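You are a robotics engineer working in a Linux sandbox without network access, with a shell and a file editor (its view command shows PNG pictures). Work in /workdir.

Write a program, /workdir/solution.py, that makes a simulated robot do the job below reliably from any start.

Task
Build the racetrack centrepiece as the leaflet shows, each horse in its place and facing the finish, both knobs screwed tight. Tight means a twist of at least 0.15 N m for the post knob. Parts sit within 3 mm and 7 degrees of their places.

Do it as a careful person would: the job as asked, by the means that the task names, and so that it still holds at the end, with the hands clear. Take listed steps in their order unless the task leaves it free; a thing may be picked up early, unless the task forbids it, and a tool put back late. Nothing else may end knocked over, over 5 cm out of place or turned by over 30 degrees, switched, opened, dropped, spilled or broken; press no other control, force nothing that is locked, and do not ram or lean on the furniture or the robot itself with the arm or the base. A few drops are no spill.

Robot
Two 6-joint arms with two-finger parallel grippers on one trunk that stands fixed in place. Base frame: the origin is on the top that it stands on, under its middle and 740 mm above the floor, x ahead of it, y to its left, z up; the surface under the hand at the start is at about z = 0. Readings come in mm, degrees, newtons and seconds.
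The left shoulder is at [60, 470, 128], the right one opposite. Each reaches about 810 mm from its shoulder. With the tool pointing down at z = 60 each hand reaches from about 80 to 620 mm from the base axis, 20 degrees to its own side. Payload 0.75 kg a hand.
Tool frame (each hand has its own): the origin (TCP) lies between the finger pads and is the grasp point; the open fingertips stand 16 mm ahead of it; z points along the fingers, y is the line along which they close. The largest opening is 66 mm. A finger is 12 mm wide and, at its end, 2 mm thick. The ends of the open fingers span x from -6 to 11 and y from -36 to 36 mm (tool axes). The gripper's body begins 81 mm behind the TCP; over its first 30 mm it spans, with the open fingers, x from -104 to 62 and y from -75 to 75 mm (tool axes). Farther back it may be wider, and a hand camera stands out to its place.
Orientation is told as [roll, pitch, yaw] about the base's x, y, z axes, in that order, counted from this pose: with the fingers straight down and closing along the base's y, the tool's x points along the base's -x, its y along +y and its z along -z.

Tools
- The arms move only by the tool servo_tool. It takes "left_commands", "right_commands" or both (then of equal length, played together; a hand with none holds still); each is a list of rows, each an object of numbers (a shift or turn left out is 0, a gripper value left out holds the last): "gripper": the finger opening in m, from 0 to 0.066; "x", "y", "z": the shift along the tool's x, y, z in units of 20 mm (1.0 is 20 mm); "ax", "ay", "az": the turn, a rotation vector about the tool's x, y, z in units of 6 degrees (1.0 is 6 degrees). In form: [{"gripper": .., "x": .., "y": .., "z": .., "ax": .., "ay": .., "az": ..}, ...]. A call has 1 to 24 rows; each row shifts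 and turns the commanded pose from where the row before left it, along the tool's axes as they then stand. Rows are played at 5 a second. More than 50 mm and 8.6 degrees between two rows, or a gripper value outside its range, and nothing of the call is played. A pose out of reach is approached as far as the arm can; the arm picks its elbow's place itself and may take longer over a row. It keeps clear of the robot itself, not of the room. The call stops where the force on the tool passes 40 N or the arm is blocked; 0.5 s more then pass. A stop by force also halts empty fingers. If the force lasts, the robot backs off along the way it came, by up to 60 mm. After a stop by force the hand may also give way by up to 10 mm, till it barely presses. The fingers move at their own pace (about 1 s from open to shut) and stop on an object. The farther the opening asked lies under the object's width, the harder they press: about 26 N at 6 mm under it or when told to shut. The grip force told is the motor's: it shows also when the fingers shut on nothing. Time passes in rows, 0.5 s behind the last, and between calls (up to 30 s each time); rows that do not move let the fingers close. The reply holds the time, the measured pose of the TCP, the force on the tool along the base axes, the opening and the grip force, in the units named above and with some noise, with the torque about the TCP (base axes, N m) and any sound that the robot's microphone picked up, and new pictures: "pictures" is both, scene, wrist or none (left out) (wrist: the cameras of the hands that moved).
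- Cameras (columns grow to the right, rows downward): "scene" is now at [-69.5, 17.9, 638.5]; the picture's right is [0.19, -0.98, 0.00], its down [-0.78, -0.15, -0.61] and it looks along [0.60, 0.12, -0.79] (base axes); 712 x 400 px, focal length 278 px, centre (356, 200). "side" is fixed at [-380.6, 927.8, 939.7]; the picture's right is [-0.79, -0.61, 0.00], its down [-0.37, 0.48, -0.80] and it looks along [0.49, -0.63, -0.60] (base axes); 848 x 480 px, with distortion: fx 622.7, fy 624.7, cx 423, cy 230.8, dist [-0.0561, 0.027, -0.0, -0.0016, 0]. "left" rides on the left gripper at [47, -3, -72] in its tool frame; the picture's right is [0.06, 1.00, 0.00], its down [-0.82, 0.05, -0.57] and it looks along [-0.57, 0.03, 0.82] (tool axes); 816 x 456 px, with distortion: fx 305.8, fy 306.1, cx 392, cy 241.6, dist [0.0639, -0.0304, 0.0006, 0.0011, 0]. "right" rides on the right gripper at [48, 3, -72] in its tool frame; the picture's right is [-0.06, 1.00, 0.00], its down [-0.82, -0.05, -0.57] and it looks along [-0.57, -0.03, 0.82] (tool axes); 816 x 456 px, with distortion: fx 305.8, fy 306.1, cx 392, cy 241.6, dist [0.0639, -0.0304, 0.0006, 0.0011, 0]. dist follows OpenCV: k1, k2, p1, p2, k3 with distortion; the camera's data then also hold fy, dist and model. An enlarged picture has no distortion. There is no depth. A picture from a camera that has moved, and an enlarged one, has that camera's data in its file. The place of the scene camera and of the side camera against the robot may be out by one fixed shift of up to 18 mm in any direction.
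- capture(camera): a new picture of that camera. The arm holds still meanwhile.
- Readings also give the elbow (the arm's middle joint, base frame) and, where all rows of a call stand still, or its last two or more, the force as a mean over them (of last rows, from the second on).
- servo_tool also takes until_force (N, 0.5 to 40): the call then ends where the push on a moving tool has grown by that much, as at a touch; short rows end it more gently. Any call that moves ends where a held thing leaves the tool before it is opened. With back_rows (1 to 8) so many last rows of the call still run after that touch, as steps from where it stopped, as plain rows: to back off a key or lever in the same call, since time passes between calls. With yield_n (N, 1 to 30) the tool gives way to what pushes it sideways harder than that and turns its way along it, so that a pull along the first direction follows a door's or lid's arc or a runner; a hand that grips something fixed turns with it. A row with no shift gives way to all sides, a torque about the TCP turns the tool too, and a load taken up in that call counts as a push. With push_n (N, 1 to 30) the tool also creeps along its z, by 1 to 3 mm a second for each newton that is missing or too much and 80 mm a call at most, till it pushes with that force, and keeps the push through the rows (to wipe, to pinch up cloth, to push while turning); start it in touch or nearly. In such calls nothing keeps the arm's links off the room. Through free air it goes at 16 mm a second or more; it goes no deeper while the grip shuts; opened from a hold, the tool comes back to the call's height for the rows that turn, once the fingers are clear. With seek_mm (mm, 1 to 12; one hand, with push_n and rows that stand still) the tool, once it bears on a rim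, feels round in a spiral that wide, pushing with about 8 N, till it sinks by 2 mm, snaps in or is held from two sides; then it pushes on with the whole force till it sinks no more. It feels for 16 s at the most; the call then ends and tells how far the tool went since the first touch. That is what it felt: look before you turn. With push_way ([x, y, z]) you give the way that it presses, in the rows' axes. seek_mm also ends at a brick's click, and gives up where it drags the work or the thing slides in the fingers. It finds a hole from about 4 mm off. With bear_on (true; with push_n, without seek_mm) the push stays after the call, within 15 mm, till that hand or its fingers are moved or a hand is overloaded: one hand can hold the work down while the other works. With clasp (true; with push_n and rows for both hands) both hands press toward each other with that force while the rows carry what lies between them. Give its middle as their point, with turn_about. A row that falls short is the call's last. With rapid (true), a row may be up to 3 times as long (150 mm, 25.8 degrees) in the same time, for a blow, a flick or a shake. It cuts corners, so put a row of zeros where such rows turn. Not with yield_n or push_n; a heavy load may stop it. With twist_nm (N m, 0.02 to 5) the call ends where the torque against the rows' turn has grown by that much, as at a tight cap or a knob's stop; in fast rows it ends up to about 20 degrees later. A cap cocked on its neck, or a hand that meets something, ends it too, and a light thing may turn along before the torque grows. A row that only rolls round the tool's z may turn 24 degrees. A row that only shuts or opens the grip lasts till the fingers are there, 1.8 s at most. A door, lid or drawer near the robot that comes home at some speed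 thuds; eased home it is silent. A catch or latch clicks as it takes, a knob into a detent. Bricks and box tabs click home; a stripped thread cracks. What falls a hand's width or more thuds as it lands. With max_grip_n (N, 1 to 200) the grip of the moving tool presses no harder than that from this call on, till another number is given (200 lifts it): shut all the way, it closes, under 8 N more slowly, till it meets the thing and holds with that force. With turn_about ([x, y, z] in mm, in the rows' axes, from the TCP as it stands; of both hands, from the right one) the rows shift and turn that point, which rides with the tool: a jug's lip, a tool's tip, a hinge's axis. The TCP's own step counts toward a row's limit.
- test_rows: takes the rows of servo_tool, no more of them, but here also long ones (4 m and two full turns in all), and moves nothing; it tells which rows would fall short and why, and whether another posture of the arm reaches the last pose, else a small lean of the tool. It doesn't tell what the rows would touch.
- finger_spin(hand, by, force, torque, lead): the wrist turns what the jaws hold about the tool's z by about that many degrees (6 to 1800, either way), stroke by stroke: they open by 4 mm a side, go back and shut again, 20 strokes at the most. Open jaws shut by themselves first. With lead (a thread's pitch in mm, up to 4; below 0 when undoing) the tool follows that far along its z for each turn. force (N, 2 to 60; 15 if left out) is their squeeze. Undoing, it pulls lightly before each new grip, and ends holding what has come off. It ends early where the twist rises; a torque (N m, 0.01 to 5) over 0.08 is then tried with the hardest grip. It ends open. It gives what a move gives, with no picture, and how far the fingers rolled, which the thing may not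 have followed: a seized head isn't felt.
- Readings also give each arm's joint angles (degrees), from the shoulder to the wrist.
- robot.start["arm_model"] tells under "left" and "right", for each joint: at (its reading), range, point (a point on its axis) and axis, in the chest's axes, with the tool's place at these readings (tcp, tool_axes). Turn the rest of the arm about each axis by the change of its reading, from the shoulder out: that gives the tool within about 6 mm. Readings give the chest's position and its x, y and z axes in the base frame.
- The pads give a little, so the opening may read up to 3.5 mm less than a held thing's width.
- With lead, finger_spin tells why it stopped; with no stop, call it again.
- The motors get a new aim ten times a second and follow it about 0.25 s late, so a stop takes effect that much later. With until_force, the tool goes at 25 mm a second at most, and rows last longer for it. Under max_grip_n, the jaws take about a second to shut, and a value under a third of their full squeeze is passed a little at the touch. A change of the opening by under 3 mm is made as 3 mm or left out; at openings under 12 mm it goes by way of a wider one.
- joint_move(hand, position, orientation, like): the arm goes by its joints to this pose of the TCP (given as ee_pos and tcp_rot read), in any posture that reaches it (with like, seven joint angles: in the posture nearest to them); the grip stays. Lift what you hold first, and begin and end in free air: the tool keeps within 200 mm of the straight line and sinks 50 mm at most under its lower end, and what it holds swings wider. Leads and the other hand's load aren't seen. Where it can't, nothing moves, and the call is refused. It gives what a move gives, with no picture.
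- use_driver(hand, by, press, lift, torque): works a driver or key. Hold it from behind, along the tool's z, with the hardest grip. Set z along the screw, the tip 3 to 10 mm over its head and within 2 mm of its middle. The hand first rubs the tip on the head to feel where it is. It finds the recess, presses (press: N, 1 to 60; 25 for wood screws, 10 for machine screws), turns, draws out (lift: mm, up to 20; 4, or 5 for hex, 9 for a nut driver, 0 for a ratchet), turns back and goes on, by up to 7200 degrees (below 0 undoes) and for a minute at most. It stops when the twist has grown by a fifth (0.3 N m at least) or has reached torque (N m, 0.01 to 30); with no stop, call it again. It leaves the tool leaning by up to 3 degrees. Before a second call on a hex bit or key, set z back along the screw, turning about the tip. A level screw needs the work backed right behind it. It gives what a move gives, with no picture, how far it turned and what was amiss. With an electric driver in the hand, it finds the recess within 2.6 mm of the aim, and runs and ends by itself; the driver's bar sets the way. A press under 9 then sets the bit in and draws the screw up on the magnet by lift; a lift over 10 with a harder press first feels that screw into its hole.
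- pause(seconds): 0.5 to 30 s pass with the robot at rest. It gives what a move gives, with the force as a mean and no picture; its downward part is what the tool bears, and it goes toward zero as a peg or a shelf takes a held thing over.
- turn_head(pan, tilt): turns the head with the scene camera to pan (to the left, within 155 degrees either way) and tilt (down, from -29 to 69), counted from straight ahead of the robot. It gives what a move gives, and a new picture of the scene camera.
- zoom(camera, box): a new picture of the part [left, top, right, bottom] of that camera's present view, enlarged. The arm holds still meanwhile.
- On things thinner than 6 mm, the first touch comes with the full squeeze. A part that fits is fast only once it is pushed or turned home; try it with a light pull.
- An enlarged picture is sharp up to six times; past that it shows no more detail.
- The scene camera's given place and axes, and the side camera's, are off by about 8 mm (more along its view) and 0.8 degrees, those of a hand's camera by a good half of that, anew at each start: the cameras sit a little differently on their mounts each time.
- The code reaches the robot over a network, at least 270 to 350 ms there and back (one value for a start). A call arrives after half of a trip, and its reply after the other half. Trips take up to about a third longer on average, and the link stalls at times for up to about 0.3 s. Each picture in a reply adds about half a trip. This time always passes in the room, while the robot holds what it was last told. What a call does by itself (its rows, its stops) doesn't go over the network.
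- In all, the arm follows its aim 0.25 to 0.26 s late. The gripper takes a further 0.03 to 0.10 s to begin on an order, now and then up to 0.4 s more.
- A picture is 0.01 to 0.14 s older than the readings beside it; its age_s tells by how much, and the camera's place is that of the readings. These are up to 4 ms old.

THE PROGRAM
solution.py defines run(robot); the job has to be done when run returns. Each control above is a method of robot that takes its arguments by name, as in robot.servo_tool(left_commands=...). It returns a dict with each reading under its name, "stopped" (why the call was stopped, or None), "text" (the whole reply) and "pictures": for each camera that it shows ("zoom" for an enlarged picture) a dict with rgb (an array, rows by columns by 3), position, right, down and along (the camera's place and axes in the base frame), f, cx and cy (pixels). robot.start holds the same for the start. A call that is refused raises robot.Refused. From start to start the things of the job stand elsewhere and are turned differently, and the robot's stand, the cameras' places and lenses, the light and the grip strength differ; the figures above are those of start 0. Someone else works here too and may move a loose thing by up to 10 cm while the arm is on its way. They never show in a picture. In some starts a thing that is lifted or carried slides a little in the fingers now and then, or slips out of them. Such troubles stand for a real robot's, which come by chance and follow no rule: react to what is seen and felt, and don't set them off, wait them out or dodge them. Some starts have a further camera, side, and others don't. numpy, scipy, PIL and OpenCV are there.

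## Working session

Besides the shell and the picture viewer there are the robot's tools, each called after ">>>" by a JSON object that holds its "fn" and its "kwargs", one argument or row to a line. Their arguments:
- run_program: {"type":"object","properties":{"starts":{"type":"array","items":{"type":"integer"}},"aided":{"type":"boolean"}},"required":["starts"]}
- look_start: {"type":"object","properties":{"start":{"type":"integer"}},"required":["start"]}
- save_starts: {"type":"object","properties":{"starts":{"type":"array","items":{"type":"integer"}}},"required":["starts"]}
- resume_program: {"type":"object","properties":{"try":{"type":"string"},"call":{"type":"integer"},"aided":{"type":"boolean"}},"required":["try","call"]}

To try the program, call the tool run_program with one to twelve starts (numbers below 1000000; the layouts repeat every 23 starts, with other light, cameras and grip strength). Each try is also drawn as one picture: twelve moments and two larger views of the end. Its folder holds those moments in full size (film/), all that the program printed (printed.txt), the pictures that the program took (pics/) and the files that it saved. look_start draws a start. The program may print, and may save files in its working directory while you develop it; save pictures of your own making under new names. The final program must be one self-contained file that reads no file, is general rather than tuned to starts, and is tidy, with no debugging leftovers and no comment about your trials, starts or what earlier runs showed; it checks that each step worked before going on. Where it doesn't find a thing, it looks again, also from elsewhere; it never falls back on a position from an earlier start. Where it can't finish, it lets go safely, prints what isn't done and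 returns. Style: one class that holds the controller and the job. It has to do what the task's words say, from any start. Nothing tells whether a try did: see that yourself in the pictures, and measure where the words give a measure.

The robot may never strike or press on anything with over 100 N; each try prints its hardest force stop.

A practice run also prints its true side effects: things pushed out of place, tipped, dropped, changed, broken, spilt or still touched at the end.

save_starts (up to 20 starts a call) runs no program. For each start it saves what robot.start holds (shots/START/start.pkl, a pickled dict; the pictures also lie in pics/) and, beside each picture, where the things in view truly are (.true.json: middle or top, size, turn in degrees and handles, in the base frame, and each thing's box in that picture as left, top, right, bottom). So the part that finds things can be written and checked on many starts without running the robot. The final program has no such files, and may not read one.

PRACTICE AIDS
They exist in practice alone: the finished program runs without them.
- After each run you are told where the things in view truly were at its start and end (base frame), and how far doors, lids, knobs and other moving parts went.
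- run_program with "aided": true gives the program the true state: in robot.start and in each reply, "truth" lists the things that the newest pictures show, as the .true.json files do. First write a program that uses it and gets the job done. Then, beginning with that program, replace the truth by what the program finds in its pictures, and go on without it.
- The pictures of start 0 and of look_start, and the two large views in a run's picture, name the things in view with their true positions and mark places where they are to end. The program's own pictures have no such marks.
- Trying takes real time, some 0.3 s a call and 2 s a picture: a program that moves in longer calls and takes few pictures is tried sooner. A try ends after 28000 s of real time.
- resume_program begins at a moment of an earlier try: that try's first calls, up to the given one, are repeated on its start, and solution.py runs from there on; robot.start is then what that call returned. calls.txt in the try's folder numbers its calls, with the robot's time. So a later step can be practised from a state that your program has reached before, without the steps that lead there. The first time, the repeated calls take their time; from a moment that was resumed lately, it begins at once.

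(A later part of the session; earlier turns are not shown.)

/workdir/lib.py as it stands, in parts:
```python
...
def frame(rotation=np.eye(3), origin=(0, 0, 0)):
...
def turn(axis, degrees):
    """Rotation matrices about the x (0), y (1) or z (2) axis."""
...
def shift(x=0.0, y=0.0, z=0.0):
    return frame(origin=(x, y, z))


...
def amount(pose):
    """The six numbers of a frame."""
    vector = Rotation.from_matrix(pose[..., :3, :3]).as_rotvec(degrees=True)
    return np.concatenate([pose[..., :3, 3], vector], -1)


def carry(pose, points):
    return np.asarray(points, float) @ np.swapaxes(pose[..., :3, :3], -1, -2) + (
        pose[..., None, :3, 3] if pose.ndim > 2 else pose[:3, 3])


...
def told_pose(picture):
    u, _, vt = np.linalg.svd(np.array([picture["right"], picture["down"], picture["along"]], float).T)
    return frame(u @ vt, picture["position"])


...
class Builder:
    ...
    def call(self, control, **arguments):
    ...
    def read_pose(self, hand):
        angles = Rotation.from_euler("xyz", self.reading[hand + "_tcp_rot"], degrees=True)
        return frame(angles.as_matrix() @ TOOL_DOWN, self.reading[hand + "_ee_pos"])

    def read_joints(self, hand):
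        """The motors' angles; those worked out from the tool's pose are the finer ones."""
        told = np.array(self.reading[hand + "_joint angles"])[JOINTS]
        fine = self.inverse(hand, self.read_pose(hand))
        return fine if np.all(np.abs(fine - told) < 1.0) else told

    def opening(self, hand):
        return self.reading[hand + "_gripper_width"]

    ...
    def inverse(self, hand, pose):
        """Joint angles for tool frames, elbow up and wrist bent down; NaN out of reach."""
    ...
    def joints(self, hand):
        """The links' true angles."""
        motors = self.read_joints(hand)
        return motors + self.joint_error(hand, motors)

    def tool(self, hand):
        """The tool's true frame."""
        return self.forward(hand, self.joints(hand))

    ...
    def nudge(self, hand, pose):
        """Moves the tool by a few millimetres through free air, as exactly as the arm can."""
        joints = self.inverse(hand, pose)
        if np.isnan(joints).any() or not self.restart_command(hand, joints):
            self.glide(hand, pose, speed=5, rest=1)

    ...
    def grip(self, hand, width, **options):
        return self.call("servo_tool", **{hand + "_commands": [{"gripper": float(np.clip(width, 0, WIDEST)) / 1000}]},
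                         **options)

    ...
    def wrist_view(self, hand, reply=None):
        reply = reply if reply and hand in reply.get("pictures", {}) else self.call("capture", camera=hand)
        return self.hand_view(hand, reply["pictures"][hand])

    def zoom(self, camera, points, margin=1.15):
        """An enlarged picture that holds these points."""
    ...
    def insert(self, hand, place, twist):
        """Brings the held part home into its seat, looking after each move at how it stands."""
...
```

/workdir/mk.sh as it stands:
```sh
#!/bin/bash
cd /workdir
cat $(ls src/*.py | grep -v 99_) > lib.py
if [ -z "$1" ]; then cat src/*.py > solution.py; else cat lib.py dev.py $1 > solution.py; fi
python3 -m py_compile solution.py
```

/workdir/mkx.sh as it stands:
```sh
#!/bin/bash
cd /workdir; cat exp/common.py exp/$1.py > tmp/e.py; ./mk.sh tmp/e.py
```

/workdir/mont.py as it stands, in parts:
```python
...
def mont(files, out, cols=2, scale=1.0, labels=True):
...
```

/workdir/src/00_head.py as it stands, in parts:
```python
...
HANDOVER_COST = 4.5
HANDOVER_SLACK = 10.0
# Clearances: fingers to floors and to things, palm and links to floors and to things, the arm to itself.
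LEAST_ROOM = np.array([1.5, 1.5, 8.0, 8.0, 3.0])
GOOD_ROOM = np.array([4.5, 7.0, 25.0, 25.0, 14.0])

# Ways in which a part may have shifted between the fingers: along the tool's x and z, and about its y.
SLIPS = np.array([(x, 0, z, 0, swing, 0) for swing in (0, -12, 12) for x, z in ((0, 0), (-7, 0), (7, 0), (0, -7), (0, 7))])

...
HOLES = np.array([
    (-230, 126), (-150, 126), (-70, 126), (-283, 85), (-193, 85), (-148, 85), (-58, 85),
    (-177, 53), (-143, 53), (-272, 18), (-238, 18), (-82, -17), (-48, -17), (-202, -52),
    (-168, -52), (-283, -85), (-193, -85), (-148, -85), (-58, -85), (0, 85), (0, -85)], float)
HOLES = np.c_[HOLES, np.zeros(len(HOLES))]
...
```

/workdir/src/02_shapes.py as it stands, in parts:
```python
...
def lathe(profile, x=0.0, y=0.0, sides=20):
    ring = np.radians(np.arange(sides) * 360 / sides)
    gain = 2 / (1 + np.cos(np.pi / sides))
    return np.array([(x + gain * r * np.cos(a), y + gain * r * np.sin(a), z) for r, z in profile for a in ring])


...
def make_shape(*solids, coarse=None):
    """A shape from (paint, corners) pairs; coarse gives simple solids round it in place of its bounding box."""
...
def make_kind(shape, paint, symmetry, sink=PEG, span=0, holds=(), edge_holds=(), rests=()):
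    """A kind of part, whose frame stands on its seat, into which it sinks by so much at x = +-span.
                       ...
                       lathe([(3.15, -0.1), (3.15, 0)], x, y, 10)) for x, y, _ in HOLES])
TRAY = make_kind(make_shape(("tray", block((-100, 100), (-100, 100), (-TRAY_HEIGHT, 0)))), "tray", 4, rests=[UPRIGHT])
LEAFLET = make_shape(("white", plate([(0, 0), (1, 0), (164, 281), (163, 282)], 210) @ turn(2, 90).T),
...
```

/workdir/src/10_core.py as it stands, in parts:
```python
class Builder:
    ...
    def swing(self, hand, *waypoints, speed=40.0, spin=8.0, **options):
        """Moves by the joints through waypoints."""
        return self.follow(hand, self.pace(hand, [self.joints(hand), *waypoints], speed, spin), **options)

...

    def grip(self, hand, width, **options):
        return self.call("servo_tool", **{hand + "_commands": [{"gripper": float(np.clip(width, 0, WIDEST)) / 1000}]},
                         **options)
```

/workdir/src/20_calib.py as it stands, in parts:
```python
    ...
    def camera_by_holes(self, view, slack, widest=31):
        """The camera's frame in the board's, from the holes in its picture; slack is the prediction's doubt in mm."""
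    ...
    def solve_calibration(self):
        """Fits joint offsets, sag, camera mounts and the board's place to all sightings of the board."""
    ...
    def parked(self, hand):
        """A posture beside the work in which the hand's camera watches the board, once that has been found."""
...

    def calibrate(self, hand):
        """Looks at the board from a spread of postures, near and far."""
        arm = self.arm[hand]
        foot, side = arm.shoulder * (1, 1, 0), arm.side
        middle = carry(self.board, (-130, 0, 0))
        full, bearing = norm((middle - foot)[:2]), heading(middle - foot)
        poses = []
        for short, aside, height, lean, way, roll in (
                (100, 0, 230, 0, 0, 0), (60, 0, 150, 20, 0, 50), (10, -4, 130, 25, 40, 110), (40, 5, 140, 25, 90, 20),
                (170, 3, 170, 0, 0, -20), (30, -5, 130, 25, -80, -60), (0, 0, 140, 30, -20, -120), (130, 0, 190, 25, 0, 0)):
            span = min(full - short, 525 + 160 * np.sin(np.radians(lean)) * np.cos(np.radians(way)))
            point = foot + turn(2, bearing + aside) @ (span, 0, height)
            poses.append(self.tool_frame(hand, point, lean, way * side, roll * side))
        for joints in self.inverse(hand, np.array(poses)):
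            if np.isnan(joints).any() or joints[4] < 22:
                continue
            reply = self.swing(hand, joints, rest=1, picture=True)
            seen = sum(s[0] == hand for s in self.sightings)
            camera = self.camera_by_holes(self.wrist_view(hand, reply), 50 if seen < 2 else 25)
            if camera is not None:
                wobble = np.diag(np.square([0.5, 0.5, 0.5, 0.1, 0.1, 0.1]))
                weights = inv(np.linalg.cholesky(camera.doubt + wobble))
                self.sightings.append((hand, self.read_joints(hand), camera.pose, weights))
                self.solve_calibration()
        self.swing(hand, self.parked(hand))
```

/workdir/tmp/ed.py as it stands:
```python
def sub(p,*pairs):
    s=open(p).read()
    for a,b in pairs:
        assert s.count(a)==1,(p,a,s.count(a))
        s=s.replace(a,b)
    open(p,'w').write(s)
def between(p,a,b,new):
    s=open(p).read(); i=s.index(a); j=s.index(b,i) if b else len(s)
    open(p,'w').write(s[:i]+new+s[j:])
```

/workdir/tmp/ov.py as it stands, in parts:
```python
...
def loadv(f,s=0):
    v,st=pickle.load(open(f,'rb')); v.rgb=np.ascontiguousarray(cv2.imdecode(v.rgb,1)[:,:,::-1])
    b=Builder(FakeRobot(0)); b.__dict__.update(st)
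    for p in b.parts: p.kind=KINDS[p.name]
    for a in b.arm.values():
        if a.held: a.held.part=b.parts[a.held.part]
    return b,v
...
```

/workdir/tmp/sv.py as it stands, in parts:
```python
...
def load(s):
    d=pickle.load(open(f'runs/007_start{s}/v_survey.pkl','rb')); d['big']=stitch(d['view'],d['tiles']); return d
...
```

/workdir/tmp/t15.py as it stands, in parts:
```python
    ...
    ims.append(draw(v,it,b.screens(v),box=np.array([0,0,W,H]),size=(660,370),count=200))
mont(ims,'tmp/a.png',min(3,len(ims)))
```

```bash
cd /workdir && cut -c1-230 runs/018_start29/log.txt | grep -v "^STOP\|^CHECK" | head -70
```

```text
426 start t 788.3 pos [ 0.42 -1.55 21.46] q6 -149.8 lag 0.08 F [2.7, 1.3, -0.1] Mz -0.049 open 22.4 None []
427 turn t 791.3 pos [ 0.41 -0.64 22.67] q6 -118.3 lag 0.55 F [-1.9, -2.6, -1.8] Mz -0.100 open 22.4 None []
428 turn t 794.3 pos [ 0.1  -0.25 22.17] q6 -87.5 lag 1.80 F [4.4, 3.5, 2.1] Mz -0.360 open 22.4 None []
429 turn t 797.2 pos [-0.    0.28 21.99] q6 -57.0 lag 1.31 F [-4.7, -3.2, -1.0] Mz -0.330 open 22.9 None []
430 turn t 800.2 pos [ 1.01 -1.45 21.36] q6 -26.2 lag 1.47 F [1.4, 0.5, -0.5] Mz -0.310 open 22.8 None []
431 turn t 803.2 pos [-0.5  -0.13 21.37] q6 5.3 lag 0.98 F [3.2, 0.7, 1.8] Mz -0.290 open 22.8 None []
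432 turn t 806.1 pos [ 0.5   0.05 22.07] q6 36.0 lag 1.33 F [-0.2, -0.5, -0.9] Mz -0.270 open 22.8 None []
433 turn t 809.1 pos [-0.2  -0.23 22.27] q6 67.0 lag 1.26 F [0.9, 0.4, -1.5] Mz -0.300 open 22.8 None []
434 turn t 812.1 pos [-0.1  -0.25 21.06] q6 98.3 lag 1.01 F [3.0, 2.5, 2.8] Mz -0.250 open 22.7 None []
435 turn t 815.1 pos [ 0.   -0.45 20.83] q6 129.0 lag 1.32 F [-4.9, -4.6, -2.1] Mz -0.250 open 22.8 None []
436 open t 816.2 pos [ 0.81 -0.93 20.75] q6 130.4 lag -0.15 F [-2.7, -2.8, -0.6] Mz -0.001 open 35.8 None []
443 shut t 828.6 pos [ 0.9   0.37 21.97] q6 -150.5 lag -0.07 F [-4.4, -3.5, -0.1] Mz -0.020 open 22.9 None []
444 turn t 833.2 pos [-0.9   0.06 21.57] q6 -120.0 lag 1.31 F [1.7, 0.9, -1.3] Mz -0.400 open 22.8 None []
445 turn t 836.2 pos [ 0.71 -0.74 21.57] q6 -89.5 lag 1.76 F [-2.4, -2.7, -0.5] Mz -0.440 open 22.8 None []
446 turn t 839.2 pos [ 0.91 -1.14 21.98] q6 -57.8 lag 0.06 F [2.5, 2.1, -1.1] Mz -0.060 open 20.2 None []
447 turn t 841.0 pos [-1.01  1.06 22.25] q6 -38.3 lag 0.00 F [-0.5, 0.5, 1.9] Mz -0.030 open 0.0 stopped in row 7 (right hand): the held thing left the tool; the commanded pose is now the measured one []
448 pause t 842.4 pos [-1.01  1.06 22.26] q6 -38.2 lag -0.14 F [0.1, 0.0, 2.1] Mz 0.040 open 0.0 None []
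449 turn t 845.4 pos [ 0.51 -1.26 22.36] q6 -26.2 lag 0.51 F [0.3, 0.0, -2.0] Mz -0.030 open 0.0 None []
450 turn t 848.4 pos [ 1.49  1.09 24.32] q6 -14.3 lag 0.59 F [-0.2, -1.1, 0.9] Mz -0.031 open 0.0 None []
451 turn t 851.4 pos [ 0.31 -0.55 24.39] q6 -1.9 lag 0.14 F [4.6, 1.6, 1.8] Mz 0.000 open 0.0 None []
452 turn t 854.3 pos [-0.19 -0.64 24.49] q6 10.0 lag 0.25 F [-1.2, -1.3, 0.9] Mz -0.020 open 0.0 None []
453 turn t 858.1 pos [-0.21  0.85 24.59] q6 22.1 lag 0.15 F [-2.5, -3.6, -0.4] Mz -0.010 open 0.0 None []
454 turn t 861.1 pos [ 0.31 -0.63 24.8 ] q6 34.1 lag 0.17 F [1.8, 0.0, 2.1] Mz -0.020 open 0.0 None []
455 turn t 864.0 pos [ 0.    0.16 24.9 ] q6 46.4 lag -0.07 F [0.9, -0.5, 0.8] Mz 0.040 open 0.0 None []
456 turn t 867.0 pos [-0.2   0.35 24.89] q6 57.9 lag 0.37 F [-1.9, -3.7, -1.5] Mz -0.010 open 0.0 None []
457 turn t 870.4 pos [ 0.21 -0.64 24.99] q6 70.0 lag 0.26 F [-0.9, 0.3, -0.4] Mz -0.010 open 0.0 None []
458 turn t 874.6 pos [ 0.    0.05 24.48] q6 82.1 lag 0.15 F [1.2, 1.6, 0.8] Mz -0.020 open 0.0 None []
459 turn t 877.5 pos [-0.4   0.07 24.6 ] q6 94.0 lag 0.33 F [-0.6, -0.5, -0.2] Mz -0.010 open 0.0 None []
460 turn t 880.5 pos [-0.6   0.55 25.08] q6 106.2 lag 0.06 F [-1.8, -0.7, -0.2] Mz -0.010 open 0.0 None []
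461 turn t 883.5 pos [ 0.09  0.57 24.3 ] q6 118.1 lag 0.16 F [-1.8, -0.5, -0.1] Mz -0.050 open 0.0 None []
462 turn t 886.5 pos [-0.3   0.26 24.29] q6 129.9 lag 0.38 F [-1.6, -0.8, 0.5] Mz 0.000 open 0.0 None []
463 open t 888.0 pos [-0.91  0.97 24.29] q6 130.2 lag 0.06 F [-1.6, 0.2, 5.5] Mz -0.030 open 35.0 None []
470 shut t 900.6 pos [-1.12  1.55 19.73] q6 -150.3 lag 0.11 F [0.0, 0.3, 0.7] Mz -0.010 open 0.0 None []
471 turn t 903.6 pos [ 1.11 -1.04 23.29] q6 -138.1 lag 0.35 F [2.2, 2.6, -0.8] Mz -0.010 open 0.0 None []
472 turn t 907.3 pos [-2.12  1.25 20.73] q6 -125.9 lag 0.17 F [-0.8, 0.2, 1.4] Mz 0.001 open 0.0 None []
473 turn t 910.3 pos [ 1.51 -0.73 24.91] q6 -113.9 lag 0.21 F [4.4, 3.9, 0.5] Mz 0.039 open 0.0 None []
474 turn t 913.3 pos [-1.42  1.55 19.73] q6 -102.4 lag 0.65 F [-1.5, -0.2, 2.0] Mz -0.010 open 0.0 None []
475 turn t 917.1 pos [ 0.92 -1.34 24.8 ] q6 -89.9 lag 0.23 F [1.4, 0.4, -1.7] Mz 0.010 open 0.0 None []
476 turn t 920.0 pos [-1.51  0.84 18.62] q6 -78.1 lag 0.43 F [-0.6, -1.3, 0.0] Mz -0.020 open 0.0 None []
477 turn t 923.0 pos [ 1.22 -2.04 24.9 ] q6 -65.7 lag 0.03 F [3.0, 3.4, 0.5] Mz 0.009 open 0.0 None []
478 turn t 926.4 pos [-1.5  -0.36 18.53] q6 -53.7 lag -0.01 F [-1.2, -1.4, -0.3] Mz 0.000 open 0.0 None []
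479 turn t 929.4 pos [ 0.8  -0.33 22.07] q6 -42.1 lag 0.39 F [1.1, 1.7, -0.2] Mz -0.010 open 0.0 None []
480 turn t 932.4 pos [-1.5  -0.27 21.64] q6 -30.1 lag 0.33 F [4.9, 3.4, 0.7] Mz -0.019 open 0.0 None []
481 turn t 936.1 pos [ 0.5  -0.13 22.16] q6 -18.0 lag 0.31 F [-3.5, -3.7, -1.2] Mz 0.010 open 0.0 None []
482 turn t 939.9 pos [-1.21  0.35 21.86] q6 -6.2 lag 0.47 F [1.1, 1.7, -1.7] Mz -0.011 open 0.0 None []
483 turn t 942.9 pos [ 0.3  -0.14 21.57] q6 6.0 lag 0.32 F [-3.1, -2.7, -1.2] Mz -0.020 open 0.0 None []
484 turn t 945.9 pos [ 0.3  -0.24 21.57] q6 18.0 lag 0.28 F [2.3, 3.2, 0.6] Mz -0.010 open 0.0 None []
485 turn t 948.8 pos [-0.2   0.16 21.56] q6 30.2 lag 0.11 F [0.3, 1.1, -0.8] Mz -0.050 open 0.0 None []
486 turn t 951.8 pos [-0.3   0.15 21.75] q6 42.0 lag 0.31 F [1.4, 0.1, -0.4] Mz -0.020 open 0.0 None []
487 turn t 955.2 pos [ 0.3  -0.44 21.07] q6 54.0 lag 0.33 F [3.6, 2.7, 1.4] Mz -0.020 open 0.0 None []
488 turn t 958.1 pos [-0.1   0.36 23.28] q6 66.1 lag 0.15 F [2.9, 1.7, -0.5] Mz -0.029 open 0.0 None []
489 turn t 961.5 pos [-0.09 -0.94 20.35] q6 78.1 lag 0.18 F [-0.5, -0.1, 1.7] Mz -0.040 open 0.0 None []
490 turn t 964.9 pos [-0.4   0.25 23.76] q6 90.1 lag 0.19 F [1.4, 0.0, -1.8] Mz 0.010 open 0.0 None []
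491 turn t 968.3 pos [ 0.41 -1.54 19.77] q6 102.2 lag 0.06 F [-1.7, -1.8, 0.8] Mz -0.010 open 0.0 None []
492 turn t 971.2 pos [-0.1   0.05 22.75] q6 114.3 lag 0.01 F [-1.3, -1.5, -1.2] Mz -0.020 open 0.0 None []
493 turn t 974.2 pos [-0.3  -0.64 20.76] q6 126.2 lag 0.12 F [1.1, 0.3, 1.8] Mz -0.010 open 0.0 None []
494 open t 975.8 pos [-1.2   0.07 23.39] q6 126.2 lag 0.09 F [-0.7, 0.9, 4.2] Mz -0.050 open 33.6 None []
501 shut t 988.4 pos [-0.7  -0.64 22.39] q6 -150.1 lag -0.02 F [0.7, 1.0, -2.6] Mz -0.019 open 0.0 None []
502 turn t 991.4 pos [ 0.4  -0.15 21.05] q6 -138.0 lag 0.31 F [-5.2, -3.5, -1.9] Mz -0.010 open 0.0 None []
503 turn t 995.1 pos [-0.1  -0.12 23.7 ] q6 -126.0 lag 0.26 F [2.5, 1.7, -0.9] Mz -0.060 open 0.0 None []
504 turn t 998.1 pos [ 0.1   0.04 20.94] q6 -113.9 lag 0.18 F [-0.9, -0.5, 0.5] Mz -0.039 open 0.0 None []
505 turn t 1001.1 pos [-0.6  -0.43 23.9 ] q6 -101.8 lag 0.12 F [-0.2, 0.2, -1.3] Mz -0.009 open 0.0 None []
506 turn t 1004.0 pos [ 0.3  -0.45 21.25] q6 -89.9 lag 0.16 F [-3.5, -3.9, -1.3] Mz -0.020 open 0.0 None []
507 turn t 1007.4 pos [-0.1  -0.23 24.  ] q6 -77.7 lag 0.01 F [2.4, 2.1, -1.2] Mz -0.019 open 0.0 None []
508 turn t 1010.4 pos [ 0.19  0.45 19.94] q6 -66.1 lag 0.42 F [-4.1, -1.8, -0.9] Mz -0.020 open 0.0 None []
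509 turn t 1013.4 pos [-1.1  -0.14 22.06] q6 -54.1 lag 0.35 F [0.8, 3.2, -0.8] Mz 0.030 open 0.0 None []
510 turn t 1016.4 pos [ 1.49  1.36 21.77] q6 -41.8 lag 0.04 F [-5.0, -4.5, -2.4] Mz -0.021 open 0.0 None []
511 turn t 1019.3 pos [-1.39 -1.65 21.35] q6 -30.2 lag 0.47 F [3.7, 1.7, -1.6] Mz -0.010 open 0.0 None []
512 turn t 1022.3 pos [-0.41  0.85 21.23] q6 -18.1 lag 0.39 F [-3.5, -1.8, -1.1] Mz 0.020 open 0.0 None []
513 turn t 1025.3 pos [ 0.01 -0.74 21.77] q6 -6.1 lag 0.39 F [2.6, 3.6, -0.7] Mz -0.010 open 0.0 None []
```

```bash
cd /workdir && ls runs/018_start29/v | tr '\n' ' '; python3 - <<'E'
import sys,glob; sys.path.insert(0,'tmp')
from ov import *
ims=[]
for f in ['runs/017_start29/v/0421_zleft.pkl','runs/017_start29/v/0420_zscene.pkl','runs/017_start29/v/0419_right.pkl']+[glob.glob(f'runs/018_start29/v/{n:04d}*')[0] for n in (439,438,437,466,465,464)]:
    b,v=loadv(f); im=cv2.resize(v.rgb[:,:,::-1],(660,370)); cv2.putText(im,f[-16:-4],(5,20),0,0.7,(0,0,255),2); ims.append(im)
mont(ims,'tmp/a.png',3)
E
```

```text
0437_right.pkl 0438_zscene.pkl 0439_zleft.pkl 0464_right.pkl 0465_zscene.pkl 0466_zleft.pkl 0495_right.pkl 0496_zscene.pkl 0497_zleft.pkl 0526_right.pkl 0527_zscene.pkl 0528_zleft.pkl 
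```

View /workdir/tmp/a.png

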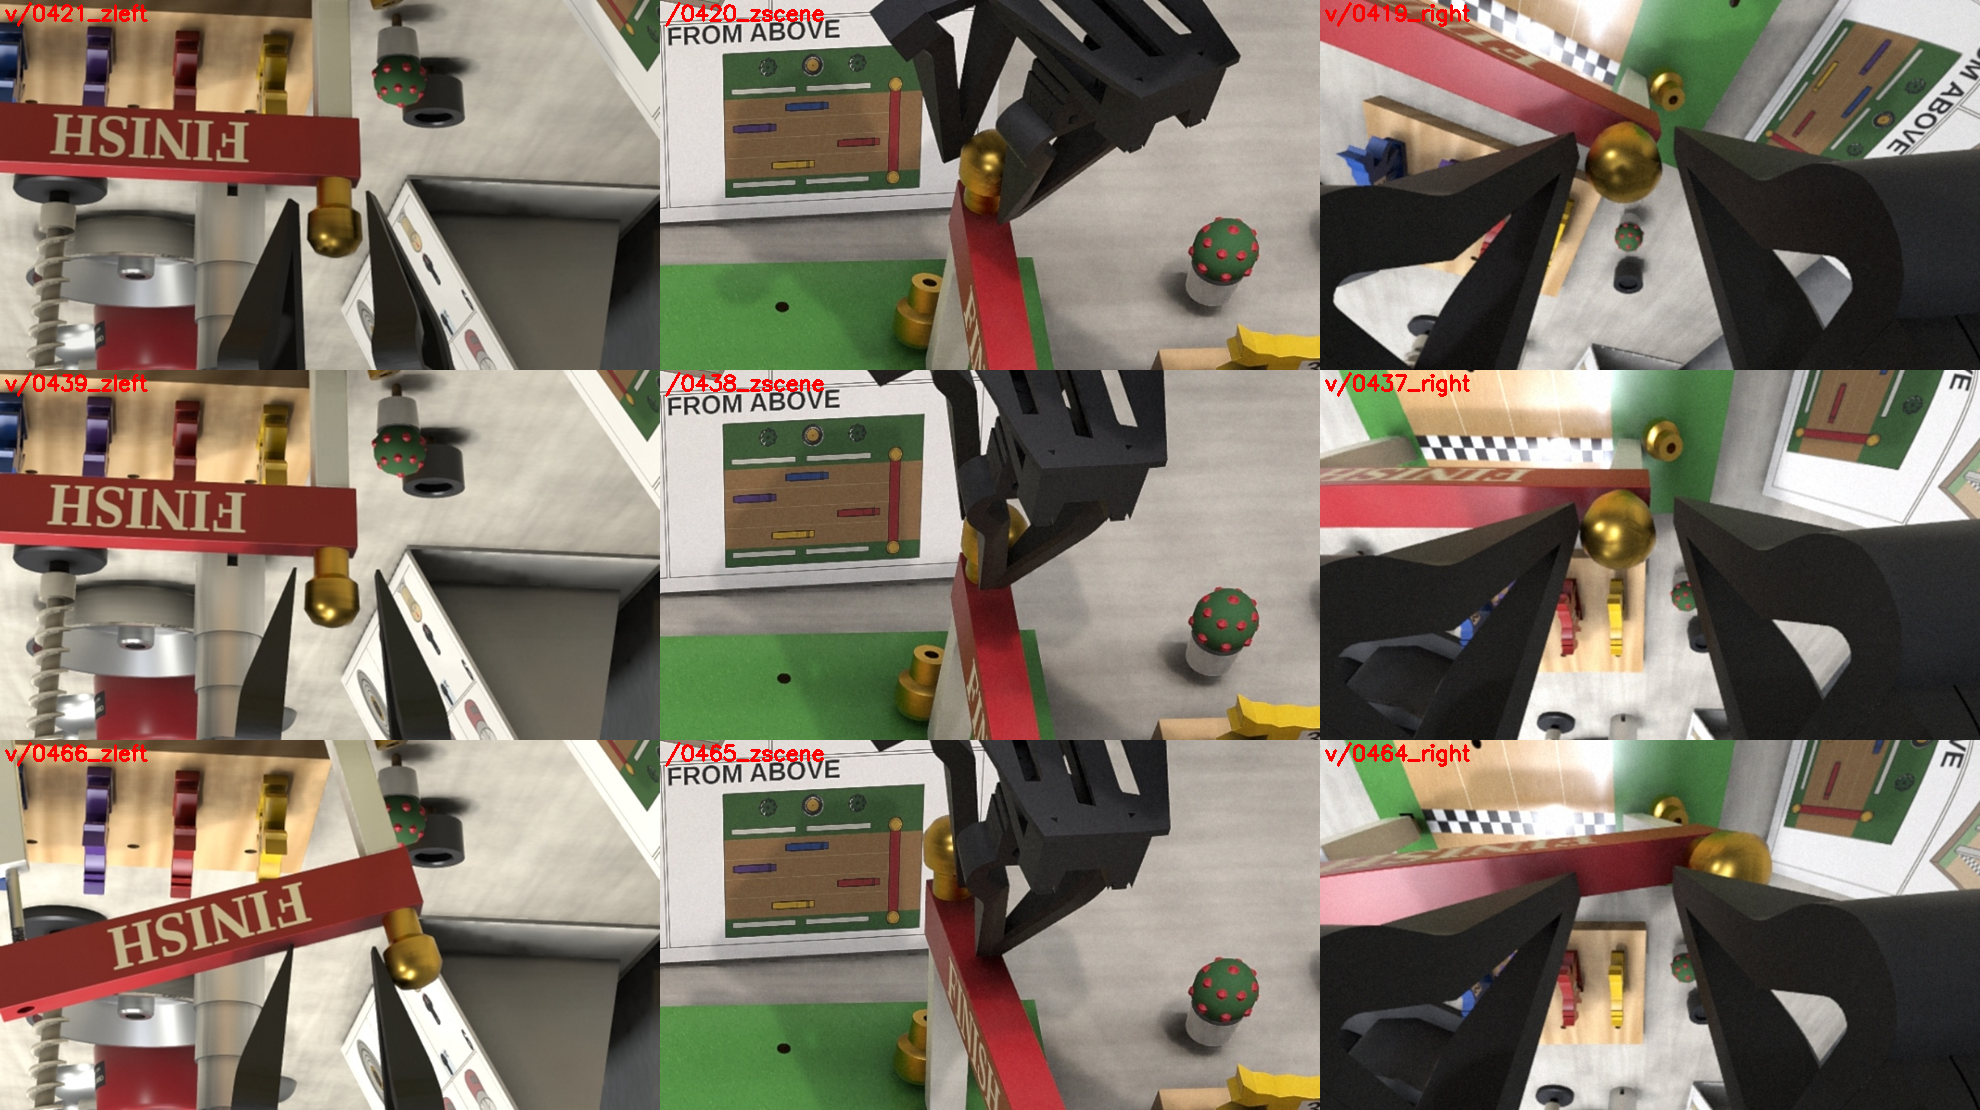

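```bash
cd /workdir
cat > exp/e13.py <<'E'
RESUME='/workdir/runs/015_start29/state_knob317.pkl'
def main(b):
    h='right'; held=b.arm[h].held; part=held.part; b.arm[h].held=None; b.ncall=425
    def info(tag):
        T=b.tool(h); r=b.reading
        lag=b.inverse(h,b.arm[h].command)-b.read_joints(h)
        print(b.ncall,tag,'t',r['t'],'pos',T[:3,3]-axis[:3,3],'q6 %.1f'%b.joints(h)[5],'lag %.2f'%lag[5],'Mz %.3f'%(np.array(r[h+'_torque'])@T[:3,2]),'open',b.opening(h),r['stopped'],[l for l in r['text'].split('\n') if 'heard' in l])
        return -np.array(r[h+'_torque'])@T[:3,2]
    st=pickle.load(open(RESUME,'rb')); keep=b.reading; b.reading=st['reading']
    knob=b.tool(h)@held.in_hand; b.reading=keep
    axis=shift(*knob[:3,3])
    pts=carry(knob,part.kind.shape.corners); pts=np.r_[pts,pts-(0,0,25)]
    b.nudge(h,b.tool(h)); info('start')
    for rows in ([{'az':3.9,'z':0.005}],[{'az':3.9,'z':0.05}],[{'az':3.9,'ax':0.02}]):
        try: print(b.call('test_rows',right_commands=rows)['text'][:200])
        except b.robot.Refused as e: print('REF',e)
    high=0
    for k in range(45):
        b.call('servo_tool',right_commands=[{'az':2/6}]); m=info('turn')
        if m>0.24: high+=1
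        if high>=4: break
    for k in range(5): b.call('pause',seconds=0.5); info('pause')
    b.grip(h,36); info('open')
    b.wrist_view(h); b.zoom('scene',pts); b.zoom('left',pts)
    b.call('servo_tool',right_commands=[{'az':-3.9}]*3); info('back')
    for rows in ([{'az':3.9,'z':0.005}],[{'az':-3.9,'z':-0.05}],[{'az':3.9,'ax':0.02}]):
        try: b.call('servo_tool',right_commands=rows); info('fast')
        except b.robot.Refused as e: print('REF',e)
    b.grip(h,0); info('shut'); high=0
    for k in range(20):
        b.call('servo_tool',right_commands=[{'az':1.5/6}]); m=info('turn')
        if m>0.24: high+=1
        if high>=3: break
    b.grip(h,36); info('open')
    b.grip(h,0); info('shut')
    for k in range(14):
        b.call('servo_tool',right_commands=[{'az':-2/6}]); m=info('undo')
    b.grip(h,36); info('open')
E
./mkx.sh e13
```

```text
(no output)
```

>>> {"fn": "resume_program", "kwargs": {
  "try": "017_start29",
  "call": 425
}}

```text
start 29: the program ran to its end; ended at 853 s after 68 calls; force stops 0; side effects: none; picture: runs/019_start29/film.png
truly, at the start (base frame, mm): track fence middle [172.0, 322.0, 30.0], turned -125.0 degrees; track fence middle [213.0, 294.0, 30.0], turned -125.0 degrees; track fence middle [254.0, 265.0, 30.0], turned -125.0 degrees; track fence middle [295.0, 236.0, 30.0], turned -125.0 degrees; red racehorse middle [315.0, -324.0, 38.0], turned -92.0 degrees; blue racehorse middle [215.0, -320.0, 38.0], turned -92.0 degrees; yellow racehorse middle [365.0, -326.0, 38.0], turned -92.0 degrees; purple racehorse middle [265.0, -322.0, 38.0], turned -92.0 degrees; finish post middle [250.0, 390.0, 73.0], turned -125.0 degrees; finish post middle [315.0, 344.0, 73.0], turned -125.0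 degrees; finish banner middle [578.0, -354.0, 13.0], turned 115.0 degrees; rose bush middle [97.0, -266.0, 26.0], turned 48.0 degrees; rose bush middle [437.0, -307.0, 26.0], turned 124.0 degrees; podium middle [467.0, -391.0, 16.0], turned 17.0 degrees; gold trophy middle [451.0, 443.0, 21.0], turned 110.0 degrees; post knob middle [537.0, 362.0, 12.0], turned 128.0 degrees
truly, at the end (base frame, mm): track fence middle [172.0, 322.0, 30.0], turned -125.0 degrees; track fence middle [213.0, 294.0, 30.0], turned -125.0 degrees; track fence middle [254.0, 265.0, 30.0], turned -125.0 degrees; track fence middle [295.0, 236.0, 30.0], turned -125.0 degrees; red racehorse middle [315.0, -324.0, 38.0], turned -92.0 degrees; blue racehorse middle [215.0, -320.0, 38.0], turned -92.0 degrees; yellow racehorse middle [365.0, -326.0, 38.0], turned -92.0 degrees; purple racehorse middle [265.0, -322.0, 38.0], turned -92.0 degrees; finish post middle [218.0, -165.0, 75.0], turned 178.0 degrees; finish post middle [388.0, -172.0, 75.0], turned -5.0 degrees; finish banner middle [303.0, -169.0, 118.0], turned 178.0 degrees; rose bush middle [97.0, -266.0, 26.0], turned 48.0 degrees; rose bush middle [437.0, -307.0, 26.0], turned 124.0 degrees; podium middle [467.0, -391.0, 16.0], turned 17.0 degrees; gold trophy middle [451.0, 443.0, 21.0], turned 110.0 degrees; post knob middle [411.0, -163.0, 36.0], turned -8.0 degrees
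```

```bash
cd /workdir && cut -c1-200 runs/019_start29/log.txt | sed 's/None \[\]//' | head -90
```

```text
426 start t 788.3 pos [ 0.41 -1.45 21.44] q6 -150.2 lag 0.00 Mz 0.010 open 22.4 
every row is in reach
every row is in reach
every row is in reach
430 turn t 790.1 pos [ 0.41 -1.45 21.44] q6 -148.5 lag -1.72 Mz -0.090 open 22.4 
431 turn t 791.0 pos [ 0.41 -1.45 21.44] q6 -146.8 lag -3.44 Mz -0.030 open 22.4 
432 turn t 792.0 pos [ 0.41 -1.45 21.44] q6 -144.7 lag -5.50 Mz -0.100 open 22.4 
433 turn t 793.0 pos [ 0.41 -1.45 21.44] q6 -142.6 lag -7.61 Mz -0.030 open 22.4 
434 turn t 794.0 pos [ 0.41 -1.44 21.45] q6 -140.6 lag -9.65 Mz -0.030 open 22.4 
435 turn t 794.9 pos [ 0.41 -1.45 21.45] q6 -138.8 lag -11.42 Mz -0.030 open 22.4 
436 turn t 795.9 pos [ 0.41 -1.45 21.45] q6 -136.7 lag -13.53 Mz -0.030 open 22.4 
437 turn t 796.9 pos [ 0.41 -1.45 21.45] q6 -134.6 lag -15.59 Mz -0.010 open 22.4 
438 turn t 797.8 pos [ 0.41 -1.35 21.45] q6 -132.5 lag -17.71 Mz -0.030 open 22.4 
439 turn t 798.8 pos [ 0.41 -1.35 21.44] q6 -130.7 lag -19.52 Mz -0.010 open 22.4 
440 turn t 799.8 pos [ 0.41 -1.35 21.44] q6 -128.6 lag -21.58 Mz -0.050 open 22.4 
441 turn t 800.7 pos [ 0.41 -1.35 21.45] q6 -126.5 lag -23.72 Mz -0.060 open 22.4 
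442 turn t 801.7 pos [ 0.41 -1.35 21.45] q6 -124.7 lag -25.53 Mz -0.080 open 22.4 
443 turn t 802.7 pos [ 0.41 -1.35 21.45] q6 -122.7 lag -27.49 Mz -0.060 open 22.4 
444 turn t 803.6 pos [ 0.41 -1.35 21.44] q6 -120.6 lag -29.59 Mz -0.050 open 22.4 
445 turn t 804.6 pos [ 0.41 -1.35 21.45] q6 -118.8 lag -31.40 Mz -0.080 open 22.4 
446 turn t 805.6 pos [ 0.41 -1.35 21.45] q6 -116.5 lag -33.69 Mz -0.060 open 22.4 
447 turn t 806.6 pos [ 0.41 -1.35 21.45] q6 -114.9 lag -35.37 Mz -0.100 open 22.4 
448 turn t 807.5 pos [ 0.41 -1.35 21.55] q6 -112.8 lag -37.41 Mz -0.090 open 22.4 
449 turn t 808.5 pos [ 0.41 -1.45 21.44] q6 -110.9 lag -39.29 Mz -0.101 open 22.6 
450 turn t 809.5 pos [ 0.51 -1.45 21.45] q6 -109.1 lag -41.10 Mz -0.110 open 22.6 
451 turn t 810.4 pos [ 0.62 -1.55 21.55] q6 -107.0 lag -43.27 Mz -0.170 open 22.6 
452 turn t 811.4 pos [ 0.72 -1.65 21.55] q6 -105.0 lag -45.27 Mz -0.190 open 22.6 
453 turn t 812.4 pos [ 0.72 -1.65 21.55] q6 -103.4 lag -46.86 Mz -0.180 open 22.4 
454 turn t 813.4 pos [ 0.72 -1.65 21.55] q6 -101.2 lag -49.08 Mz -0.240 open 22.4 
455 turn t 814.3 pos [ 0.72 -1.64 21.55] q6 -99.2 lag -51.01 Mz -0.280 open 22.4 
456 turn t 815.3 pos [ 0.72 -1.65 21.55] q6 -97.5 lag -52.68 Mz -0.250 open 22.4 
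457 turn t 816.3 pos [ 0.72 -1.65 21.55] q6 -95.5 lag -54.75 Mz -0.240 open 22.4 
458 turn t 817.2 pos [ 0.72 -1.65 21.55] q6 -93.4 lag -56.78 Mz -0.290 open 22.4 
459 pause t 818.5 pos [ 0.72 -1.65 21.55] q6 -93.3 lag -56.98 Mz -0.260 open 22.4 
460 pause t 819.8 pos [ 0.72 -1.65 21.55] q6 -93.2 lag -57.08 Mz -0.210 open 22.4 
461 pause t 821.0 pos [ 0.72 -1.65 21.55] q6 -93.1 lag -57.17 Mz -0.180 open 22.4 
462 pause t 822.3 pos [ 0.72 -1.55 21.55] q6 -92.9 lag -57.28 Mz -0.180 open 22.4 
463 pause t 823.6 pos [ 0.62 -1.55 21.55] q6 -92.9 lag -57.29 Mz -0.130 open 22.4 
464 open t 824.8 pos [ 0.62 -1.55 21.55] q6 -92.4 lag -57.78 Mz -0.029 open 36.4 
468 back t 827.4 pos [ 0.62 -1.65 21.55] q6 -161.7 lag 11.47 Mz -0.000 open 36.4 
469 fast t 828.4 pos [ 0.62 -1.65 21.55] q6 -139.6 lag -10.60 Mz -0.010 open 36.4 
470 fast t 829.3 pos [ 0.62 -1.65 21.55] q6 -161.8 lag 11.57 Mz 0.011 open 36.4 
471 fast t 830.3 pos [ 0.31 -1.45 21.54] q6 -140.0 lag -10.22 Mz -0.020 open 36.4 
472 shut t 831.5 pos [ 0.22 -1.65 21.54] q6 -139.2 lag -10.99 Mz 0.020 open 22.9 
473 turn t 832.4 pos [ 0.32 -1.65 21.54] q6 -138.5 lag -11.71 Mz -0.131 open 22.9 
474 turn t 833.4 pos [ 0.42 -1.75 21.64] q6 -137.1 lag -13.17 Mz -0.241 open 22.9 
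475 turn t 834.4 pos [ 0.52 -1.85 21.75] q6 -136.0 lag -14.21 Mz -0.291 open 22.9 
476 turn t 835.3 pos [ 0.52 -1.85 21.75] q6 -134.4 lag -15.78 Mz -0.340 open 22.9 
477 open t 836.5 pos [ 0.32 -1.56 21.74] q6 -133.3 lag -16.93 Mz -0.030 open 35.9 
478 shut t 837.7 pos [ 0.32 -1.66 21.74] q6 -133.3 lag -16.96 Mz -0.010 open 22.9 
479 undo t 838.9 pos [ 0.52 -1.77 21.73] q6 -134.7 lag -15.54 Mz 0.039 open 22.9 
480 undo t 839.8 pos [ 0.52 -1.77 21.83] q6 -135.7 lag -14.56 Mz 0.269 open 22.9 
481 undo t 840.8 pos [ 0.52 -1.77 22.13] q6 -137.8 lag -12.45 Mz 0.220 open 22.9 
482 undo t 841.8 pos [ 0.52 -1.67 22.12] q6 -139.9 lag -10.33 Mz 0.199 open 22.9 
483 undo t 842.7 pos [ 0.52 -1.67 22.12] q6 -142.3 lag -7.92 Mz 0.199 open 22.9 
484 undo t 843.7 pos [ 0.52 -1.67 22.12] q6 -144.2 lag -6.06 Mz 0.169 open 22.9 
485 undo t 844.7 pos [ 0.52 -1.67 22.12] q6 -146.2 lag -4.05 Mz 0.159 open 22.9 
486 undo t 845.6 pos [ 0.52 -1.77 22.12] q6 -148.5 lag -1.73 Mz 0.149 open 22.9 
487 undo t 846.6 pos [ 0.52 -1.76 22.13] q6 -150.3 lag 0.11 Mz 0.140 open 22.9 
488 undo t 847.6 pos [ 0.52 -1.77 22.13] q6 -152.3 lag 2.02 Mz 0.120 open 22.9 
489 undo t 848.6 pos [ 0.62 -1.77 22.13] q6 -154.4 lag 4.14 Mz 0.130 open 22.9 
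490 undo t 849.5 pos [ 0.62 -1.77 22.12] q6 -156.7 lag 6.45 Mz 0.100 open 22.9 
491 undo t 850.5 pos [ 0.62 -1.87 22.13] q6 -158.8 lag 8.53 Mz 0.090 open 22.9 
492 undo t 851.5 pos [ 0.62 -1.87 22.12] q6 -160.6 lag 10.34 Mz 0.050 open 22.9 
493 open t 852.6 pos [ 0.62 -1.87 22.12] q6 -160.9 lag 10.64 Mz 0.030 open 35.9 
real 162 cpu 1
```

```bash
cd /workdir
cat tmp/ed.py; python3 - <<'E'
import sys; sys.path.insert(0,'tmp')
from ed import *
sub('src/00_head.py',("HANDOVER_SLACK = 10.0\n","""HANDOVER_SLACK = 10.0
# A knob's thread: how high over its seat it begins, and its pitch.
THREAD = 7.6
PITCH = 1.25
# Twists that the wrist reads, its own friction included: a knob meets its seat, is tight, is well tight.
SEATING, TIGHT, WELL_TIGHT = 0.1, 0.2, 0.255
"""))
sub('src/02_shapes.py',("TRAY = make_kind(","STUD = make_shape((\"steel\", lathe([(3, 0.5), (3, 8), (1.6, 10)], sides=10)))\nTRAY = make_kind("))
sub('src/10_core.py',("    def grip(self, hand, width","""    def roll(self, hand, degrees):
        \"\"\"Turns the last joint alone.\"\"\"
        count = int(abs(degrees) / 23) + 1
        self.arm[hand].command = self.arm[hand].command @ frame(turn(2, degrees))
        return self.call("servo_tool", **{hand + "_commands": [{"az": float(degrees) / count / 6}] * count})

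    def grip(self, hand, width"""))
between('src/20_calib.py','            seen = sum(s[0]','\n\n' if 0 else '        self.swing(hand, self.parked(hand))','''            self.note_sighting(hand, self.wrist_view(hand, reply))
''')
s=open('src/20_calib.py').read()
s=s.replace('''        self.swing(hand, self.parked(hand))
''','''        self.swing(hand, self.parked(hand), rest=2)
        self.note_sighting(hand, self.zoom(hand, carry(self.board, HOLES)))
''').replace('''    def calibrate(self, hand):''','''    def note_sighting(self, hand, view):
        """Adds a hand camera's view of the board to the calibration."""
        camera = self.camera_by_holes(view, 50 if sum(s[0] == hand for s in self.sightings) < 2 else 25)
        if camera is not None:
            wobble = np.diag(np.square([0.5, 0.5, 0.5, 0.1, 0.1, 0.1]))
            self.sightings.append((hand, self.read_joints(hand), camera.pose, inv(np.linalg.cholesky(camera.doubt + wobble))))
            self.solve_calibration()
        print("  sighting", hand, None if camera is None else amount(inv(view.pose) @ self.board @ camera.pose), None if camera is None else amount(inv(self.tool(hand) @ self.arm[hand].mount) @ self.board @ camera.pose))  #D

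    def calibrate(self, hand):''')
open('src/20_calib.py','w').write(s)
E
tail -32 src/20_calib.py
```

```text
def sub(p,*pairs):
    s=open(p).read()
    for a,b in pairs:
        assert s.count(a)==1,(p,a,s.count(a))
        s=s.replace(a,b)
    open(p,'w').write(s)
def between(p,a,b,new):
    s=open(p).read(); i=s.index(a); j=s.index(b,i) if b else len(s)
    open(p,'w').write(s[:i]+new+s[j:])
        self.restart_command(hand, parked)

    def note_sighting(self, hand, view):
        """Adds a hand camera's view of the board to the calibration."""
        camera = self.camera_by_holes(view, 50 if sum(s[0] == hand for s in self.sightings) < 2 else 25)
        if camera is not None:
            wobble = np.diag(np.square([0.5, 0.5, 0.5, 0.1, 0.1, 0.1]))
            self.sightings.append((hand, self.read_joints(hand), camera.pose, inv(np.linalg.cholesky(camera.doubt + wobble))))
            self.solve_calibration()
        print("  sighting", hand, None if camera is None else amount(inv(view.pose) @ self.board @ camera.pose), None if camera is None else amount(inv(self.tool(hand) @ self.arm[hand].mount) @ self.board @ camera.pose))  #D

    def calibrate(self, hand):
        """Looks at the board from a spread of postures, near and far."""
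        arm = self.arm[hand]
        foot, side = arm.shoulder * (1, 1, 0), arm.side
        middle = carry(self.board, (-130, 0, 0))
        full, bearing = norm((middle - foot)[:2]), heading(middle - foot)
        poses = []
        for short, aside, height, lean, way, roll in (
                (100, 0, 230, 0, 0, 0), (60, 0, 150, 20, 0, 50), (10, -4, 130, 25, 40, 110), (40, 5, 140, 25, 90, 20),
                (170, 3, 170, 0, 0, -20), (30, -5, 130, 25, -80, -60), (0, 0, 140, 30, -20, -120), (130, 0, 190, 25, 0, 0)):
            span = min(full - short, 525 + 160 * np.sin(np.radians(lean)) * np.cos(np.radians(way)))
            point = foot + turn(2, bearing + aside) @ (span, 0, height)
            poses.append(self.tool_frame(hand, point, lean, way * side, roll * side))
        for joints in self.inverse(hand, np.array(poses)):
            if np.isnan(joints).any() or joints[4] < 22:
                continue
            reply = self.swing(hand, joints, rest=1, picture=True)
            self.note_sighting(hand, self.wrist_view(hand, reply))
        self.swing(hand, self.parked(hand), rest=2)
        self.note_sighting(hand, self.zoom(hand, carry(self.board, HOLES)))
```

```bash
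cd /workdir && python3 - <<'E'
import sys,pickle; sys.path.insert(0,'tmp')
from ov import *
L=pickle.load(open('/workdir/runs/017_start29/log.pkl','rb'))
b,v=loadv('runs/017_start29/v/0323_zleft.pkl')
c,kw,r=L[323-318]; p=r['pictures']['zoom']; print(kw,{k:x for k,x in p.items()})
print(amount(inv(b.read_pose('left')@b.arm['left'].told_mount)@told_pose(p)))
E
```

```text
{'camera': 'left', 'box': [345, 337, 482, 414]} {'position': array([331.3, 536.5, 333.4]), 'right': array([ 1.  ,  0.02, -0.03]), 'down': array([ 0.04, -0.65,  0.76]), 'along': array([-0.  , -0.76, -0.65]), 'f': 1840.9, 'cx': 280.8, 'cy': -566.7, 'age_s': 0.124}
[ 0.    0.32 -0.05  0.08 -0.02 -0.  ]
```

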